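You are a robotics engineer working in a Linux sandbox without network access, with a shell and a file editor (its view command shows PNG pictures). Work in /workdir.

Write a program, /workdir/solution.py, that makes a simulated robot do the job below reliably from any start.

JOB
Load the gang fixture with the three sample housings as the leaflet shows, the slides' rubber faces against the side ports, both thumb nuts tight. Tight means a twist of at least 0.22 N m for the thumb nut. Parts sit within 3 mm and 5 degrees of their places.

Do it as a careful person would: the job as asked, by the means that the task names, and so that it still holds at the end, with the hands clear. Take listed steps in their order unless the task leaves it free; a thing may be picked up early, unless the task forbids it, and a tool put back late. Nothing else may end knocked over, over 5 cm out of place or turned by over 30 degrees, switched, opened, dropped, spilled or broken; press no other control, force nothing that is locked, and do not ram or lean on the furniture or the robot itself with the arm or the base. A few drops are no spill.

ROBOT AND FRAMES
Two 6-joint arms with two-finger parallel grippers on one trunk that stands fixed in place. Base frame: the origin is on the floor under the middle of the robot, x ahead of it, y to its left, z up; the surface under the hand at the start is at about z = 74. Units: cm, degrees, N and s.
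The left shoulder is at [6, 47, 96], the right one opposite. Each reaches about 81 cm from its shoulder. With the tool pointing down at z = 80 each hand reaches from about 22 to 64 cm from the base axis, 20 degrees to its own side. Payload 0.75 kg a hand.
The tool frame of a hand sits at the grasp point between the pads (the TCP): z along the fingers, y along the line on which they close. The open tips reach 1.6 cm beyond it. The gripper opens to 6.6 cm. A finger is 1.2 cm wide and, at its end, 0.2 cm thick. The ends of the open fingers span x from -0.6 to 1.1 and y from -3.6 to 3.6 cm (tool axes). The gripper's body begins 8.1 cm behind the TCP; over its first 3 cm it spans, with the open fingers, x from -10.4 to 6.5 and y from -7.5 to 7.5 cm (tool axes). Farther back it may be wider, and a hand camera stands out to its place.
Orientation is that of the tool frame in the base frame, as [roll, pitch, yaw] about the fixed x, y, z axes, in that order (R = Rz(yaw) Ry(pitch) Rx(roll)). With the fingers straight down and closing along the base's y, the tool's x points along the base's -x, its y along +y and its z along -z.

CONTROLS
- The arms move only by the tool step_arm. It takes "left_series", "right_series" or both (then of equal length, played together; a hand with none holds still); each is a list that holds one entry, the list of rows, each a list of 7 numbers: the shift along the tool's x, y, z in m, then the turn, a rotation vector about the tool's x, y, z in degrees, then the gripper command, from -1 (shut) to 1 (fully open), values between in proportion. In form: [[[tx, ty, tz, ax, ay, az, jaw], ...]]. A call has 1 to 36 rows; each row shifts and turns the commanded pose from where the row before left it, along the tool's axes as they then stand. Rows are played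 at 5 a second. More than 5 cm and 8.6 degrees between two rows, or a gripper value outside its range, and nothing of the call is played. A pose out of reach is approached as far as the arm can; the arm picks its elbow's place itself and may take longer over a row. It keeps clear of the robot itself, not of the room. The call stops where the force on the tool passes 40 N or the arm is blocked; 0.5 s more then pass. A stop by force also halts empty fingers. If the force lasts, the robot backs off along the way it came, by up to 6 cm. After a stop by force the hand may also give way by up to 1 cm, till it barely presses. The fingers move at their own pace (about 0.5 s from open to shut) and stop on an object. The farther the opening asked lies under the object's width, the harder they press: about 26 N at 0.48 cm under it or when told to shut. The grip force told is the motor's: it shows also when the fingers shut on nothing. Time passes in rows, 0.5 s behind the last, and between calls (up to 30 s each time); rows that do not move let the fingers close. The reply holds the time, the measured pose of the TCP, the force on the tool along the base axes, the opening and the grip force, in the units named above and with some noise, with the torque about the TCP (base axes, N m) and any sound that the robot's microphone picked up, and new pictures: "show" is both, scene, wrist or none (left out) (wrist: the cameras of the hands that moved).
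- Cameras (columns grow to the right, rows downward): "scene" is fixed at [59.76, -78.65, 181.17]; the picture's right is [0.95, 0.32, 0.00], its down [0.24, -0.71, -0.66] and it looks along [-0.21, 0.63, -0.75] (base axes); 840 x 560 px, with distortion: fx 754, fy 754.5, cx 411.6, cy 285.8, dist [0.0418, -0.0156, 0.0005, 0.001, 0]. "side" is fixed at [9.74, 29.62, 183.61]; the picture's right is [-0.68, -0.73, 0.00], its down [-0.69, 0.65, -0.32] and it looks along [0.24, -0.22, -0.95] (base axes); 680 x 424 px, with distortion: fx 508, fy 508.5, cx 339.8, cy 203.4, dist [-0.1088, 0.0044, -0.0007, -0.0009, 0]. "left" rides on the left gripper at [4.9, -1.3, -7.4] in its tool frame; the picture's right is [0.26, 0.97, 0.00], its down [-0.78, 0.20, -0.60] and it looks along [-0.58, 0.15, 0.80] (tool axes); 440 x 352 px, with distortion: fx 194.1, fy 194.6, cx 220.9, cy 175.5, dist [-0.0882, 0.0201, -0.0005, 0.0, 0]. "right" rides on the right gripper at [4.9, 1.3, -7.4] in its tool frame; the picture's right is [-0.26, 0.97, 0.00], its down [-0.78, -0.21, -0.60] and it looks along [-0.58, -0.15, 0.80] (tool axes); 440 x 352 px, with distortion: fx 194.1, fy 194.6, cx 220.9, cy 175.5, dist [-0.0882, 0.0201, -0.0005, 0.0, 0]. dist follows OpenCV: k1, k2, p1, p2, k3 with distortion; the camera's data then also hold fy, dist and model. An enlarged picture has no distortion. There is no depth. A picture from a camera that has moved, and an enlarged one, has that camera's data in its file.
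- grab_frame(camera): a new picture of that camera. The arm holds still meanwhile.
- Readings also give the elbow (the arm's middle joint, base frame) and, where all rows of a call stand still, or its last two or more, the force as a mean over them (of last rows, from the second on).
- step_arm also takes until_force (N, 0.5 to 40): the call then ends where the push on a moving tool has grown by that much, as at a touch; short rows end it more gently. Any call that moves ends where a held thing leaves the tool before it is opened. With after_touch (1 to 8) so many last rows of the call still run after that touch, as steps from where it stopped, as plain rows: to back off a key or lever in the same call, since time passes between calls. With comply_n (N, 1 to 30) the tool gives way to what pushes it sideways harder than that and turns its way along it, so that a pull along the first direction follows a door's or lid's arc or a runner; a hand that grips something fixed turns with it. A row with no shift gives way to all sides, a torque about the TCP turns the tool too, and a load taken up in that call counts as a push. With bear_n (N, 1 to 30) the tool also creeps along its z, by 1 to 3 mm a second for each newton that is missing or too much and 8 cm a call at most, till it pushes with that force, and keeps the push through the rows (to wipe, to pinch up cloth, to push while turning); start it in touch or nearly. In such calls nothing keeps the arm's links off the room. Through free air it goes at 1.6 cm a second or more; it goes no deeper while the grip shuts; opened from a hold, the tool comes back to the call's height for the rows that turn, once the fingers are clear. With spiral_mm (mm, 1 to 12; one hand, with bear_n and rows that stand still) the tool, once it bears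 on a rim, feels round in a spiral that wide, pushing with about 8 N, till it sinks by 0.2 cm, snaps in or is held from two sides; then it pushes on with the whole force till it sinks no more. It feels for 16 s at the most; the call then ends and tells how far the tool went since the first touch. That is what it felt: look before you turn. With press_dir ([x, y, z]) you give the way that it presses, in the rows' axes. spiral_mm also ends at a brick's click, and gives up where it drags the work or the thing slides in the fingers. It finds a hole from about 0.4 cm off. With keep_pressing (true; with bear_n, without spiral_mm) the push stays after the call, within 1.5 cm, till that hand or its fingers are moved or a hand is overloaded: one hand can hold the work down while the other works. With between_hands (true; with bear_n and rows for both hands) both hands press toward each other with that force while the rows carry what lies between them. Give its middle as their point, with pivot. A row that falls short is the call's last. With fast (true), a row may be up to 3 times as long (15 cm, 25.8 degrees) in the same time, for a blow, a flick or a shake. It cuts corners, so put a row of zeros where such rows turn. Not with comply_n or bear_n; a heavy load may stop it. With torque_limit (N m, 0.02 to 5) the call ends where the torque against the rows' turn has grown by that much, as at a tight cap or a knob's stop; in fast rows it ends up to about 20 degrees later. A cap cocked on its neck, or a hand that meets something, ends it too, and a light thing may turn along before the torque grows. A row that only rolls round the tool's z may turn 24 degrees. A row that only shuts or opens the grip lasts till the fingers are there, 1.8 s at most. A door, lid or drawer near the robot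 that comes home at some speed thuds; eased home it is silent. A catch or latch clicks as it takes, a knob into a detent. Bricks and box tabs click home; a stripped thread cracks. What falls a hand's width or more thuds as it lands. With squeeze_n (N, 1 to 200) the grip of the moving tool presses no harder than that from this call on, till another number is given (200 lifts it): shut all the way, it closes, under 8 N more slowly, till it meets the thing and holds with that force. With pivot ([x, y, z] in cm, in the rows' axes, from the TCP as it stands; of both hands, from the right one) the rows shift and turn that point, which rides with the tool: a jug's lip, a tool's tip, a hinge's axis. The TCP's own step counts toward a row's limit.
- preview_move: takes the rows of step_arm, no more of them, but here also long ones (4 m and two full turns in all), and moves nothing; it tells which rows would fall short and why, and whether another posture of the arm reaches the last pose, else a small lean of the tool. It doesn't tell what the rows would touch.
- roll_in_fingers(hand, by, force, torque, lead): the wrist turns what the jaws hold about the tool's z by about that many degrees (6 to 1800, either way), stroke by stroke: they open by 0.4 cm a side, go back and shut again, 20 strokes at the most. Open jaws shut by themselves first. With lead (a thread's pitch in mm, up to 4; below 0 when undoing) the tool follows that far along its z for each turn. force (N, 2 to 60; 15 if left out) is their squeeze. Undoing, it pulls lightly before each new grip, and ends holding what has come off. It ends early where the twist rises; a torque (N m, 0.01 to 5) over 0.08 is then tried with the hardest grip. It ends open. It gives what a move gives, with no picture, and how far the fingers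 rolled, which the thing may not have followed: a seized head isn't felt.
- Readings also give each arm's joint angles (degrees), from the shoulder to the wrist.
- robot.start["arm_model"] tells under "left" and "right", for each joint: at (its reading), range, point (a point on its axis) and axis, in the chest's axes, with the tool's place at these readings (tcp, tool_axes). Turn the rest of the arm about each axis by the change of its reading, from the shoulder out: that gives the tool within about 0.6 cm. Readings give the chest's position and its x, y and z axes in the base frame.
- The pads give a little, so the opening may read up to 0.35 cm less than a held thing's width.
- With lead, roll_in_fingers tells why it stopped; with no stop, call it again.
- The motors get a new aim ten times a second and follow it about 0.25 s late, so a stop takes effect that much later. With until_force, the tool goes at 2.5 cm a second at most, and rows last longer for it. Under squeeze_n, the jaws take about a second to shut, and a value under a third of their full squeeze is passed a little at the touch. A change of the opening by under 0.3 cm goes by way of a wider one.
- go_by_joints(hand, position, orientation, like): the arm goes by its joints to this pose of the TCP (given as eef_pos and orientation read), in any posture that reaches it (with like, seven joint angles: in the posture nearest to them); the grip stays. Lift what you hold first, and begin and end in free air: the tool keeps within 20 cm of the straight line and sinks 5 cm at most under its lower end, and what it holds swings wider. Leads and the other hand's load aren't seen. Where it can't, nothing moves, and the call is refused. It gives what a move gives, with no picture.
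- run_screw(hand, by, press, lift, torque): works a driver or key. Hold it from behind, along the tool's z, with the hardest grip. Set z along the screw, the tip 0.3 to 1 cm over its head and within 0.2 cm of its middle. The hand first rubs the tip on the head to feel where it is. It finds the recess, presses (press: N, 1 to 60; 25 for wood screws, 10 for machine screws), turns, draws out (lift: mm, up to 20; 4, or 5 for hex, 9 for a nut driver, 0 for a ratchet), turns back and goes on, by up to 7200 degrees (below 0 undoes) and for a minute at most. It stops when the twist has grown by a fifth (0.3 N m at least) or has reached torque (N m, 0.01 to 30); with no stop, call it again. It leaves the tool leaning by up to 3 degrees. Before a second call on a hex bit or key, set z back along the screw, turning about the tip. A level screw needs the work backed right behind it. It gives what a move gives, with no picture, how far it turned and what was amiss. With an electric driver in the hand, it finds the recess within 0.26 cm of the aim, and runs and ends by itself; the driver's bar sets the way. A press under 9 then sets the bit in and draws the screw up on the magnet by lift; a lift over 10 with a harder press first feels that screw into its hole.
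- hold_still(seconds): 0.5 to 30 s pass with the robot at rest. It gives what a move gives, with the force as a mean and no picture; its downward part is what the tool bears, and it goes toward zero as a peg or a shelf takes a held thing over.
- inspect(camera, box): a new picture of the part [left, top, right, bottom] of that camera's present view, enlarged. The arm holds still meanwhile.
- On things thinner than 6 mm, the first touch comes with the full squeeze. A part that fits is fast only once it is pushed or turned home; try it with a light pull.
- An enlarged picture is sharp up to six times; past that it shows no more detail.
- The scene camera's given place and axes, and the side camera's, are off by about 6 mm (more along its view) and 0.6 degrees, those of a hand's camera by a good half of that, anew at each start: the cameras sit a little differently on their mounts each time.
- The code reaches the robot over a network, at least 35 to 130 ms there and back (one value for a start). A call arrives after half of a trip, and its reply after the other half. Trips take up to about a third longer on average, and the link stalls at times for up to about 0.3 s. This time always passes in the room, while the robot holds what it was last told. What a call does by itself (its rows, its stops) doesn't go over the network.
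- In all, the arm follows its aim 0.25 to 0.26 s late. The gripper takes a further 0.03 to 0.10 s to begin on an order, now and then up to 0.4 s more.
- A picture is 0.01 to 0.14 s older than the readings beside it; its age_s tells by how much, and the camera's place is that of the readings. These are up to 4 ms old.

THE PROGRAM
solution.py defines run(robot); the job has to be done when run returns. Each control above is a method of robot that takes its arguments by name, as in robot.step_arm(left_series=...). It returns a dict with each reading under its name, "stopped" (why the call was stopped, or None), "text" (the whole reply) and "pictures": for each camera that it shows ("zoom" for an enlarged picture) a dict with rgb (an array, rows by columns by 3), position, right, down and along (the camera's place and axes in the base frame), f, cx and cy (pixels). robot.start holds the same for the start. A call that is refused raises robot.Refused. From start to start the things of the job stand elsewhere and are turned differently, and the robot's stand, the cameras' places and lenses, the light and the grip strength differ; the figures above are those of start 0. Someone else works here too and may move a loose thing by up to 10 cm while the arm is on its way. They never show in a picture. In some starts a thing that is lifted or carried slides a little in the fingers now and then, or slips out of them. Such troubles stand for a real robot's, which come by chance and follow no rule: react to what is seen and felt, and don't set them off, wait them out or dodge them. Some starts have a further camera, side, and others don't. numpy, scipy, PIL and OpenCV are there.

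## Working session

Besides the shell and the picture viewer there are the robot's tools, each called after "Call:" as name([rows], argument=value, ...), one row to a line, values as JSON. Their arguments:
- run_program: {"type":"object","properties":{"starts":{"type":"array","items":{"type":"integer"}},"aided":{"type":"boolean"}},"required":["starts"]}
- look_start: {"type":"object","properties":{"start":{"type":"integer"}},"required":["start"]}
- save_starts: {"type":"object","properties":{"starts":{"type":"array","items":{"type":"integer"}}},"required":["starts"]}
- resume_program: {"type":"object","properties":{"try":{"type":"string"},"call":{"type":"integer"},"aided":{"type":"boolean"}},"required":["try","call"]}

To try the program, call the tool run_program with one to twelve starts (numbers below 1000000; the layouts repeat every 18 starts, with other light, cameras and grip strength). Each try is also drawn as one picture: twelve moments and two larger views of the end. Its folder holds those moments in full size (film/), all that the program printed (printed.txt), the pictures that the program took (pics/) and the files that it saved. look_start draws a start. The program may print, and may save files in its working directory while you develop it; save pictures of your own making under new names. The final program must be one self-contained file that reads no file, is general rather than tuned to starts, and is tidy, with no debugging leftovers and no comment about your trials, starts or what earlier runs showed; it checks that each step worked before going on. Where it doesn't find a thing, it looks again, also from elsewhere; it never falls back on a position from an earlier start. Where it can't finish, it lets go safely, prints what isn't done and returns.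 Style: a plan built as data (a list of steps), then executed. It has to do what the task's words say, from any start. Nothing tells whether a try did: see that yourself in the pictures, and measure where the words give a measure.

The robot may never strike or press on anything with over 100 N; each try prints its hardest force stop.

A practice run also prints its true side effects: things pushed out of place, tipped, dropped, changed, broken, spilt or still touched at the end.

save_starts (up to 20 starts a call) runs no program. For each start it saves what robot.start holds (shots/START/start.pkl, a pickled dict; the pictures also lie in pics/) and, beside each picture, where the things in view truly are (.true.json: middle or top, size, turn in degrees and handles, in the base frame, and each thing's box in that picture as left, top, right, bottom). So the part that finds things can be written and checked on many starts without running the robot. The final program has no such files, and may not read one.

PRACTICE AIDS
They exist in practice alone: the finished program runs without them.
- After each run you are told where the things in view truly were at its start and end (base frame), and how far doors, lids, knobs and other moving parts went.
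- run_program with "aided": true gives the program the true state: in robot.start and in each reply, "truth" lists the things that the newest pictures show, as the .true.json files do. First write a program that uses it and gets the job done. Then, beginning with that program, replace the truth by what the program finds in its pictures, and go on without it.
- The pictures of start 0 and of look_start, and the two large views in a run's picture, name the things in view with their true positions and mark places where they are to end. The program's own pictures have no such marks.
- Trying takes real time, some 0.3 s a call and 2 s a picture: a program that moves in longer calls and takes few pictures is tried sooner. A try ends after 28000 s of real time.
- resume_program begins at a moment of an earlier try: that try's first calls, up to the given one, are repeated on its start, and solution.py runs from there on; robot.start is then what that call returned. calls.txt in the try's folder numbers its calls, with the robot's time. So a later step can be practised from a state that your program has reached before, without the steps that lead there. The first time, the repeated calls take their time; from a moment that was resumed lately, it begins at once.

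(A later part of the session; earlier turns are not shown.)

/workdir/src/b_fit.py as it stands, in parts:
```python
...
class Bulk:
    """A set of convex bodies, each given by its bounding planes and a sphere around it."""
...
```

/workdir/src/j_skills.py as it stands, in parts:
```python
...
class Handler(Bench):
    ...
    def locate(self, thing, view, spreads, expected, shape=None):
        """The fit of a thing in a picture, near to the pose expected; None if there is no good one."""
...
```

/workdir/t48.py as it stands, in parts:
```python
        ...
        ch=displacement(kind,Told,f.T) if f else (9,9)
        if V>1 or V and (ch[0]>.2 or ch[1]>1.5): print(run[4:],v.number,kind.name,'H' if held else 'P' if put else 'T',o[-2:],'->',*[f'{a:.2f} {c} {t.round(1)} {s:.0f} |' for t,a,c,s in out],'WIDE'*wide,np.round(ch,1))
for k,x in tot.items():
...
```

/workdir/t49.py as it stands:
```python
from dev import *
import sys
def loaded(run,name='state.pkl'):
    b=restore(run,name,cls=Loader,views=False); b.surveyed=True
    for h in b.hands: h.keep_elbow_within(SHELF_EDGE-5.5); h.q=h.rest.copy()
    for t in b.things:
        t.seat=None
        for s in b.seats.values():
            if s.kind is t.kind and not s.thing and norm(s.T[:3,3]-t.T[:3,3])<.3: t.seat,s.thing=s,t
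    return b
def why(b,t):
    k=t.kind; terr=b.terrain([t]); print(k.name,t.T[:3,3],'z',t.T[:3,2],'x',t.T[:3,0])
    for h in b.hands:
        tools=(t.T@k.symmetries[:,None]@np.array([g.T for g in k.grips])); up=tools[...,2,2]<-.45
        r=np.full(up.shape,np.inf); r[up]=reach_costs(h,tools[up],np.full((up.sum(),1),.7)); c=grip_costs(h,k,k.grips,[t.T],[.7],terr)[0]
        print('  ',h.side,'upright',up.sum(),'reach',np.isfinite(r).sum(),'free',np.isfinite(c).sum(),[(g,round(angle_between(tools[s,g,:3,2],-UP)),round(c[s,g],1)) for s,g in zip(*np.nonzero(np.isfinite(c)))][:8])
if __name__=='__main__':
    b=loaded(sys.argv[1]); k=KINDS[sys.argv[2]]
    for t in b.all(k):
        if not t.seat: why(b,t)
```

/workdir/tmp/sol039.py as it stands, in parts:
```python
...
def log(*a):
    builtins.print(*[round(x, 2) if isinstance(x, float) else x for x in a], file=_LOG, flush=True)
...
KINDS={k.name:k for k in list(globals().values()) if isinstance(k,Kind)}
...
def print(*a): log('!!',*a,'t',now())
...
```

```bash
cd /workdir && sed -i "s/'WIDE'\*wide/'WIDE'*int(wide)/" t48.py && (python3 t48.py slide 039_start12 039_start10 039_start11 > tmp/a.txt 2>&1 & python3 t48.py slide 039_start2 039_start1 039_start5 > tmp/b.txt 2>&1; wait); cat tmp/a.txt tmp/b.txt | sed 's/  */ /g; s/\[ /[/g; s/ \]/]/g; s/\b0\././g; s/ slide / /' | cut -c1-170
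```

```text
start12 16 H [(.46, 75), (.67, 126)] -> .88 46 [-. -.1 -.1 . -.3 .2] 1 | .80 52 [-. -.1 .1 -6.7 -1.4 .4] 1 | WIDE [.7 7.5]
start12 18 H [(.64, 121), (.67, 130)] -> .75 32 [-. . -.1 .1 .4 -.3] 1 | .79 45 [. .2 -.1 -9.3 .2 .6] 1 | WIDE [.6 9.4]
start12 20 H [(.67, 130), (.7, 136)] -> .81 35 [. . -. .1 .3 -.2] 0 | .70 51 [. .2 .1 -17.6 -.1 .3] 2 | WIDE [1.3 17.6]
start12 21 H [(.66, 128), (.69, 112)] -> .81 35 [. . -. . .1 -.1] 0 | .77 49 [. .1 .1 -11.9 . .1] 1 | WIDE [.9 11.9]
start12 23 H [(.59, 117), (.65, 111)] -> .56 28 [. -. .1 -. -.3 .1] 1 | .78 33 [. . -.4 -4.8 -.1 -.3] 1 | WIDE [.6 4.7]
start12 25 H [(.57, 108), (.69, 121)] -> .52 23 [-. . -. . -.1 .] 0 | .80 44 [. .1 -.4 -9.4 -.3 1.1] 2 | WIDE [.5 7.6]
start12 28 H [(.54, 84), (.66, 107)] -> .50 24 [. -.1 -. -. -.1 .1] 1 | .76 47 [.2 -.1 .4 5. .2 -.8] 4 | WIDE [.6 6.1]
start12 30 H [(.68, 115), (.69, 115)] -> .58 32 [. -.1 .2 -.7 -.2 .2] 5 | .71 40 [.2 .1 -.1 5. -. -.4] 2 | WIDE [.8 5.5]
start12 32 H [(.48, 65), (.66, 111)] -> .56 25 [. .1 -.2 .4 -.1 .] 3 | .59 48 [.1 .1 -.1 -17.9 -. -.9] 1 | WIDE [.9 16.4]
start12 33 H [(.24, 39), (.53, 107)] -> .29 18 [. .1 -. . -.1 .] 1 | .51 31 [.2 -.3 .2 -1.2 -.8 -.5] 1 | WIDE [1.8 6.8]
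start12 34 H [(.53, 112), (.58, 100)] -> .34 22 [. -. .1 .1 -.1 .2] 0 | .60 34 [.1 .1 -.5 2.4 1.7 .2] 2 | WIDE [.7 2.9]
start12 35 H [(.44, 96), (.47, 99)] -> .29 19 [-. . .1 .1 -. .1] 0 | .55 32 [.1 .3 -.5 14. 5.3 -1.3] 5 | WIDE [1.3 14.9]
start12 36 H [(.46, 100), (.52, 114)] -> .31 21 [. .1 . .3 -. -.1] 1 | .69 49 [.3 -.3 -.1 -17.7 -3.4 .1] 6 | WIDE [1.8 18.2]
start12 37 H [(.36, 72), (.48, 96)] -> .28 18 [-. .1 -. .6 .2 -.] 3 | .36 26 [-.1 . -.4 -15.3 -4.6 -.8] 10 | [9 9]
start10 16 H [(.65, 209), (.85, 261)] -> .69 160 [-.1 -.1 -.1 -.4 .1 .2] 2 | .83 194 [-. -. .1 -.8 3. 1.6] 4 | WIDE [.1 2.]
start10 40 H [(.65, 310), (.94, 433)] -> .69 166 [.2 -. -. -.3 .6 .3] 4 | .72 174 [.2 -. -.1 -.8 1. .5] 5 | [.4 3.7]
start10 42 H [(.94, 438)] -> .96 100 [. . .1 .1 -.1 -.1] 0 | .67 168 [-.1 -.1 .3 .1 4.3 -.2] 2 | WIDE [.5 4.4]
start10 44 H [(.93, 437)] -> .96 99 [. -. -. .1 -.4 -.2] 1 | .71 179 [-.1 -.1 .2 .3 6.2 -.2] 2 | WIDE [.7 6.5]
start10 46 H [(.93, 438)] -> .96 99 [. -. -. .1 -.4 -.2] 1 | .73 189 [-.1 -. .2 .4 8.2 -.2] 2 | WIDE [.9 8.6]
start10 48 H [(.93, 437)] -> .98 101 [. -. -. .1 -.2 -.1] 0 | .73 190 [-.1 -. .3 .3 9.2 -.1] 5 | WIDE [.9 9.4]
start10 50 H [(.87, 433)] -> .96 101 [.2 -. -.2 .2 -1.1 -.4] 12 | .83 245 [-.1 -. .4 .3 15.8 -.4] 2 | WIDE [1.7 16.9]
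start10 51 H [(.86, 436)] -> .95 102 [. -. -.1 .1 -.2 -.1] 1 | .75 222 [-.2 -.1 .5 .2 17.3 -.] 2 | WIDE [1.7 17.5]
start10 53 H [(.78, 411)] -> .96 99 [.1 . -.4 . -.8 -.1] 12 | .76 237 [-.2 -.1 .7 .1 19.9 -.3] 6 | WIDE [2.1 20.5]
start10 55 H [(.77, 407)] -> .57 63 [.1 -. -. -.1 -.7 .1] 3 | .71 202 [-.2 -. .6 .1 24.6 .] 9 | WIDE [2.5 25.2]
start10 57 P [(.36, 41), (.54, 50)] -> .20 6 [.1 -.1 . .1 .1 .1] 0 | .48 23 [-.6 -. .3 .1 10.9 .1] 4 | WIDE [.5 12.6]
start10 58 P [(.35, 112), (.41, 130)] -> .31 80 [-.1 .3 .1 -1. -. -.3] 6 | .39 101 [.8 .3 .6 -1.2 -2.9 -.9] 6 | [9 9]
start10 139 P [(.53, 62), (.59, 68)] -> .56 35 [-.1 .1 -.1 -. .1 .1] 1 | .65 42 [-.2 .1 -.4 . 2.6 -.2] 1 | WIDE [.3 2.5]
start10 140 T [(.3, 102), (.56, 160)] -> .35 46 [-.3 -.2 . .1 -. 1.5] 2 | .56 56 [-.2 -.7 -.1 1. -. -2.8] 5 | WIDE [.3 .3]
start11 39 H [(.71, 215), (.78, 285)] -> .65 164 [.2 -. -. -.4 -.2 .3] 3 | .72 187 [.4 -. -. -.7 .5 -.9] 2 | WIDE [.2 2.7]
start11 45 H [(.69, 256), (.73, 238)] -> .58 146 [. -. . .8 -. -.3] 2 | .68 181 [.5 -. -.2 1. 11.2 .5] 8 | WIDE [.3 11.3]
start11 47 H [(.72, 263), (.75, 237)] -> .60 151 [.1 -. . .8 -.1 -.3] 2 | .68 179 [.6 -. -.2 .9 14.7 1.] 12 | WIDE [.5 14.9]
start11 50 H [(.76, 240)] -> .71 176 [-. -. -. -. -.2 .1] 0 | .75 187 [-. .1 -. -2.2 -.8 .2] 1 | WIDE [. 2.2]
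start11 51 T [(.04, 11), (.11, 29)] -> .06 12 [-. . -. . . .2] 0 | .10 21 [-.8 -1.2 . .1 . 1.3] 3 | [9 9]
start11 66 H [(.65, 200), (.74, 227)] -> .65 184 [.1 . -.1 .4 -.1 -.3] 1 | .65 192 [.1 . -.1 .3 -.6 -.5] 1 | [.1 2.7]
start11 83 H [(.7, 225), (.77, 242)] -> .70 218 [-.2 . -. -1.3 .2 1.] 7 | .76 234 [-.1 . . -1. 2.1 .2] 1 | WIDE [.1 2.1]
('slide', 'T') 31 old [.44 .64 .71] new [.49 .75 .81] counts [148.5 287.] [77. 231.]
('slide', 'H') 60 old [.46 .65 .71] new [.31 .59 .72] counts [74.85 232.5] [20.9 146.5]
('slide', 'P') 9 old [.35 .5 .65] new [.24 .48 .77] counts [49.4 90.] [17.2 80.]
start2 40 P [(.62, 87), (.78, 117)] -> .72 33 [-. . . .1 .2 -1.] 1 | .82 35 [.2 -.2 .2 -3.6 -3.1 .7] 2 | WIDE [.2 2.2]
start2 42 H [(.53, 58), (.56, 61)] -> .87 48 [-.1 . -.1 -. .1 .] 1 | .89 58 [-. .1 . -6.9 -.6 .8] 0 | WIDE [.5 6.9]
start2 44 P [(.59, 70), (.68, 75)] -> .92 33 [.1 -. . -.1 -.2 .] 0 | [.8 4.2]
start2 45 P [(.54, 50), (.8, 99)] -> .76 24 [. -. -. -.3 .1 -.1] 0 | [.7 7.6]
start2 46 P [(.5, 173), (.62, 213)] -> .75 215 [.1 -.3 -.1 -1.6 -.4 1.8] 10 | [.1 1.8]
start2 66 H [(.75, 227)] -> .75 224 [-.2 -. .1 1. .4 -.7] 6 | .84 239 [.1 . -. .5 3.9 -.2] 1 | WIDE [.1 3.5]
start2 75 H [(.68, 208), (.8, 241)] -> .68 202 [-.1 -. -. .9 .3 -.5] 4 | .71 212 [-.2 -. -. 1.2 -.6 -.9] 8 | [.1 3.7]
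start2 77 H [(.72, 223), (.78, 205)] -> .71 185 [-.2 -. . .5 .2 -.2] 4 | .81 205 [.2 . -. -.2 5.6 -.1] 2 | WIDE [. 5.4]
start2 121 P [(.65, 86), (.76, 121)] -> .72 37 [. . -. .2 -.2 -.2] 0 | .83 33 [.3 -.1 .5 -1.9 -3.3 1.1] 2 | [.6 5.]
start2 122 P [(.59, 89), (.92, 150)] -> .74 36 [.1 . . .1 -.4 .2] 1 | [.3 4.8]
start2 123 P [(.4, 156), (.41, 161)] -> .69 135 [-.1 -. -. .4 1. -2.1] 5 | .91 189 [-.2 .2 -.3 3.3 4.1 -.9] 2 | WIDE [.5 5.5]
start2 141 H [(.57, 251), (.67, 288)] -> .65 118 [. -.1 -. -.5 .6 -.3] 2 | .79 132 [. -.1 -.8 -1.8 -.5 .1] 4 | WIDE [.3 2.5]
start2 143 T [(.64, 397), (.68, 413)] -> .67 148 [-.1 -. -.2 .1 -. .6] 2 | .81 173 [-.1 . -.5 .3 . .4] 7 | WIDE [.4 .4]
start1 49 T [(.64, 293), (.64, 294)] -> .64 224 [. -. .1 -. . -1.7] 1 | .65 230 [. -. .1 -.1 . -2.3] 0 | [.2 4.]
start1 50 H [(.67, 201), (.77, 230)] -> .69 180 [.1 -.2 -.1 .7 -. -.4] 7 | .72 179 [.4 -.2 -.1 .8 2.2 -1.2] 3 | [.1 2.9]
start1 52 H [(.69, 207), (.73, 219)] -> .64 162 [-.3 -. . 1. -.1 -.6] 8 | .72 182 [-.1 -. . .9 3.2 -1.] 1 | WIDE [. 3.2]
start1 131 H [(.79, 422), (.92, 489)] -> .79 210 [.2 .1 -.1 -1.2 .1 1.5] 14 | .80 212 [.2 .1 -.1 -1.5 .1 1.8] 7 | WIDE [.5 5.5]
start1 132 H [(.9, 480)] -> .90 104 [. . -.1 . . -.] 0 | .82 219 [.1 -.1 . -3. -4.7 .1] 15 | WIDE [.5 5.7]
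start1 133 T [(.04, 25), (.05, 35)] -> .01 2 [-.2 . . -. -. .8] 1 | .02 5 [-.4 -. . -.1 -.3 1.1] 1 | [9 9]
('slide', 'T') 39 old [.55 .64 .71] new [.55 .72 .77] counts [203.5 307.] [144.6 198.]
('slide', 'H') 71 old [.53 .62 .72] new [.48 .59 .72] counts [178.5 243.] [113. 180.]
('slide', 'P') 18 old [.48 .6 .71] new [.72 .75 .86] counts [67. 97.] [31.65 87.]
```

```bash
cd /workdir
cat > t51.py <<'E'
# slide insertions per grip
import sys,re,glob
for run in sorted(sum([glob.glob(f'runs/{r}_start*') for r in sys.argv[1:]],[])):
    cur=None; out=[]; last=None
    def flush():
        global last
        if cur is not None and last is not None: cur.append(last)
        last=None
    for l in open(run+'/log.txt',errors='ignore'):
        l=re.sub(r'\s+',' ',l).replace('[ ','[')
        if m:=re.match(r' carry (\w)\w+ (\w+) .* to (\w+) (\w+ )?.*tilt (\d+) yaw (\S+) w (\S+)',l):
            flush(); cur=None
            if m[2]=='slide' and m[3]!='None': cur=[f'{m[1]}>{m[3][0]} t{m[5]} y{m[6]} w{m[7]}:']; out.append(cur)
        elif cur is not None and (m:=re.match(r' insert \S+ \[(\S+) (\S+) (\S+?) ?\]',l)): last=f'{-float(m[3]):.1f}'
        elif cur is not None and l.startswith(' look'): flush()
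        elif cur is not None and l.startswith('!!'): flush(); cur.append('!'+l[9:].split()[2]+l[9:].split()[3])
    flush()
    print(run[5:],' | '.join(' '.join(c) for c in out))
E
python3 t51.py 039 034
```

```text
034_start1 l>m t53 y74 w4.5: 2.1 2.3 2.5 3.8 2.5 8.7 8.7 !slidedoes | l>m t53 y70 w4.5: !hasslid | l>m t53 y70 w4.5: 2.2 2.5 2.5 3.1 5.6 8.7 !armwas !leftthe !isnot !armwas !isnot | l>m t53 y70 w4.5: 0.6 | l>l t42 y90 w4.38: -0.1 !tobring !tobring !tobring !tobring !tobring !tobring !tobring !tobring
034_start10 l>m t36 y90 w4.38: 0.0 | l>l t48 y0 w1.2: -0.1 | r>r t42 y99 w4.5: 2.7 0.1
034_start12 
034_start13 l>m t16 y90 w4.38: 0.1 | l>l t0 y90 w4.38: -0.1 | r>r t48 y0 w1.2: !hasslid | l>r t36 y90 w4.38: 3.9 0.0
034_start14 l>m t53 y74 w4.5: 2.6 0.9 3.8 3.7 1.9 2.6 2.7 !slidedoes | l>m t53 y70 w4.5: 0.1 | l>l t42 y90 w4.38: 2.5 2.6 2.6 -0.0 | r>r t45 y90 w4.38: 0.3
034_start3 l>m t53 y74 w4.5: 0.1 | l>l t36 y90 w4.38: 9.3 0.4 | r>r t45 y90 w4.38: -0.0
034_start4 l>m t48 y0 w1.2: -0.1 | l>l t8 y90 w4.38: -0.1 | r>r t36 y90 w4.38: -0.0
034_start5 
034_start8 l>m t16 y90 w4.38: -0.1 | l>l t0 y90 w4.38: -0.1 | r>r t42 y106 w4.5: 2.4 !hasslid | r>r t48 y105 w4.5: 0.0
034_start9 l>m t16 y90 w4.38: 0.1 | l>l t0 y90 w4.38: -0.1 | r>r t42 y0 w1.2: -0.0 | l>r t42 y81 w4.5: !hasslid | l>r t36 y82 w4.5: 2.5 2.3 2.1 2.6 2.5 2.6 2.4 !slidedoes | l>r t36 y90 w4.38: 0.0
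039_start1 l>m t53 y74 w4.5: 2.5 -0.1 | l>l t42 y90 w4.38: -0.1 | r>r t42 y99 w4.5: 0.4
039_start10 l>m t36 y-90 w4.38: 8.6 8.6 8.6 8.6 8.5 !hasslid | l>l t31 y-90 w4.38: 8.0 7.6 0.2 | l>m t36 y90 w4.38: !isnot !isnot !isnot | l>m t48 y0 w1.2: 0.1 | l>l t23 y90 w4.38: 0.6
039_start11 l>m t53 y70 w4.5: 2.5 8.9 8.9 8.9 8.9 !hasslid | l>m t53 y70 w4.5: 0.4 | l>l t42 y90 w4.38: -0.0 | r>r t42 y99 w4.5: 2.4 1.8 2.4 1.5 1.0 2.6 4.0 !slidedoes | r>r t42 y106 w4.5: 0.0
039_start12 r>m t42 y0 w1.2: 5.7 5.6 !hasslid | r>m t44 y0 w1.2: 6.1 6.2 6.2 !hasslid | r>m t46 y0 w1.2: 6.7 6.8 !hasslid
039_start14 l>m t53 y74 w4.5: 3.9 0.1 | l>l t42 y90 w4.38: 8.8 -0.1 | r>r t45 y90 w4.38: -0.0
039_start17 r>m t42 y0 w1.2: -0.0 | l>m t23 y90 w4.38: -0.0 | l>l t0 y0 w1.2: 0.1 | r>r t23 y90 w4.38: 0.3
039_start2 l>m t16 y90 w4.38: -0.1 | l>l t8 y0 w1.2: -0.0 | r>r t48 y0 w1.2: 0.2 | l>r t42 y81 w4.5: !hasslid | l>r t34 y83 w4.5: 2.4 2.5 2.5 2.5 !hasslid | l>r t40 y84 w4.5: 2.5 2.5 2.6 !hasslid | l>r t46 y85 w4.5: 2.6 2.5 2.6 2.6 !hasslid | l>r t54 y86 w4.5: 2.7 2.7 2.7 2.7 !hasslid | l>r t36 y90 w4.38: -0.0 | l>l t8 y0 w1.2: 0.1 | l>l t8 y90 w4.38: !isnot !cannotbe !cannotbe | l>l t0 y90 w4.38: 1.8 1.5 4.2 1.7 1.8 1.3 4.1 !slidedoes | l>l t8 y90 w4.38: 1.7 1.4 1.2 1.7 1.6 1.1 4.1 !slidedoes
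039_start3 l>m t53 y74 w4.5: 0.1 | l>l t36 y90 w4.38: 3.9 8.9 -0.0 | r>r t45 y90 w4.38: -0.1
039_start5 l>m t42 y90 w4.38: 0.1 | l>l t23 y90 w4.38: -0.1 | r>r t42 y90 w4.38: 0.1
039_start7 
```

```bash
cd /workdir && ls && wc -l src/*.py
```

```text
build.sh
dev.py
ed.py
finger.py
fixmodel.py
housing.py
housing2.py
housing3.py
hv.py
ins.py
lg.sh
mont.py
parts.py
pics
resume.sh
runs
shots
show.py
solution.py
src
src_ctx6
src_ctx7
src_ctx9
start0
t1.py
t10.py
t11.py
t12.py
t13.py
t14.py
t15.py
t16.py
t17.py
t18.py
t19.py
t2.py
t20.py
t21.py
t22.py
t23.py
t24.py
t25.py
t26.py
t27.py
t28.py
t3.py
t30.py
t31.py
t32.py
t33.py
t34.py
t35.py
t36.py
t37.py
t38.py
t39.py
t4.py
t40.py
t41.py
t42.py
t43.py
t44.py
t45.py
t46.py
t47.py
t48.py
t49.py
t5.py
t50.py
t51.py
t6.py
t7.py
t8.py
t9.py
tab.py
tmp
vis.py
x1.py
x10.py
x11.py
x12.py
x13.py
x14.py
x15.py
x16.py
x2.py
x3.py
x4.py
x5.py
x6.py
x7.py
x8.py
x9.py
xlib.py
xlog.py
   122 src/a_geom.py
   339 src/b_fit.py
   269 src/c_models.py
   132 src/d_find.py
   211 src/e_arm.py
    79 src/f_hand.py
    94 src/g_plan.py
   225 src/h_bench.py
   125 src/i_moves.py
   319 src/j_skills.py
   219 src/k_job.py
  2134 total
```

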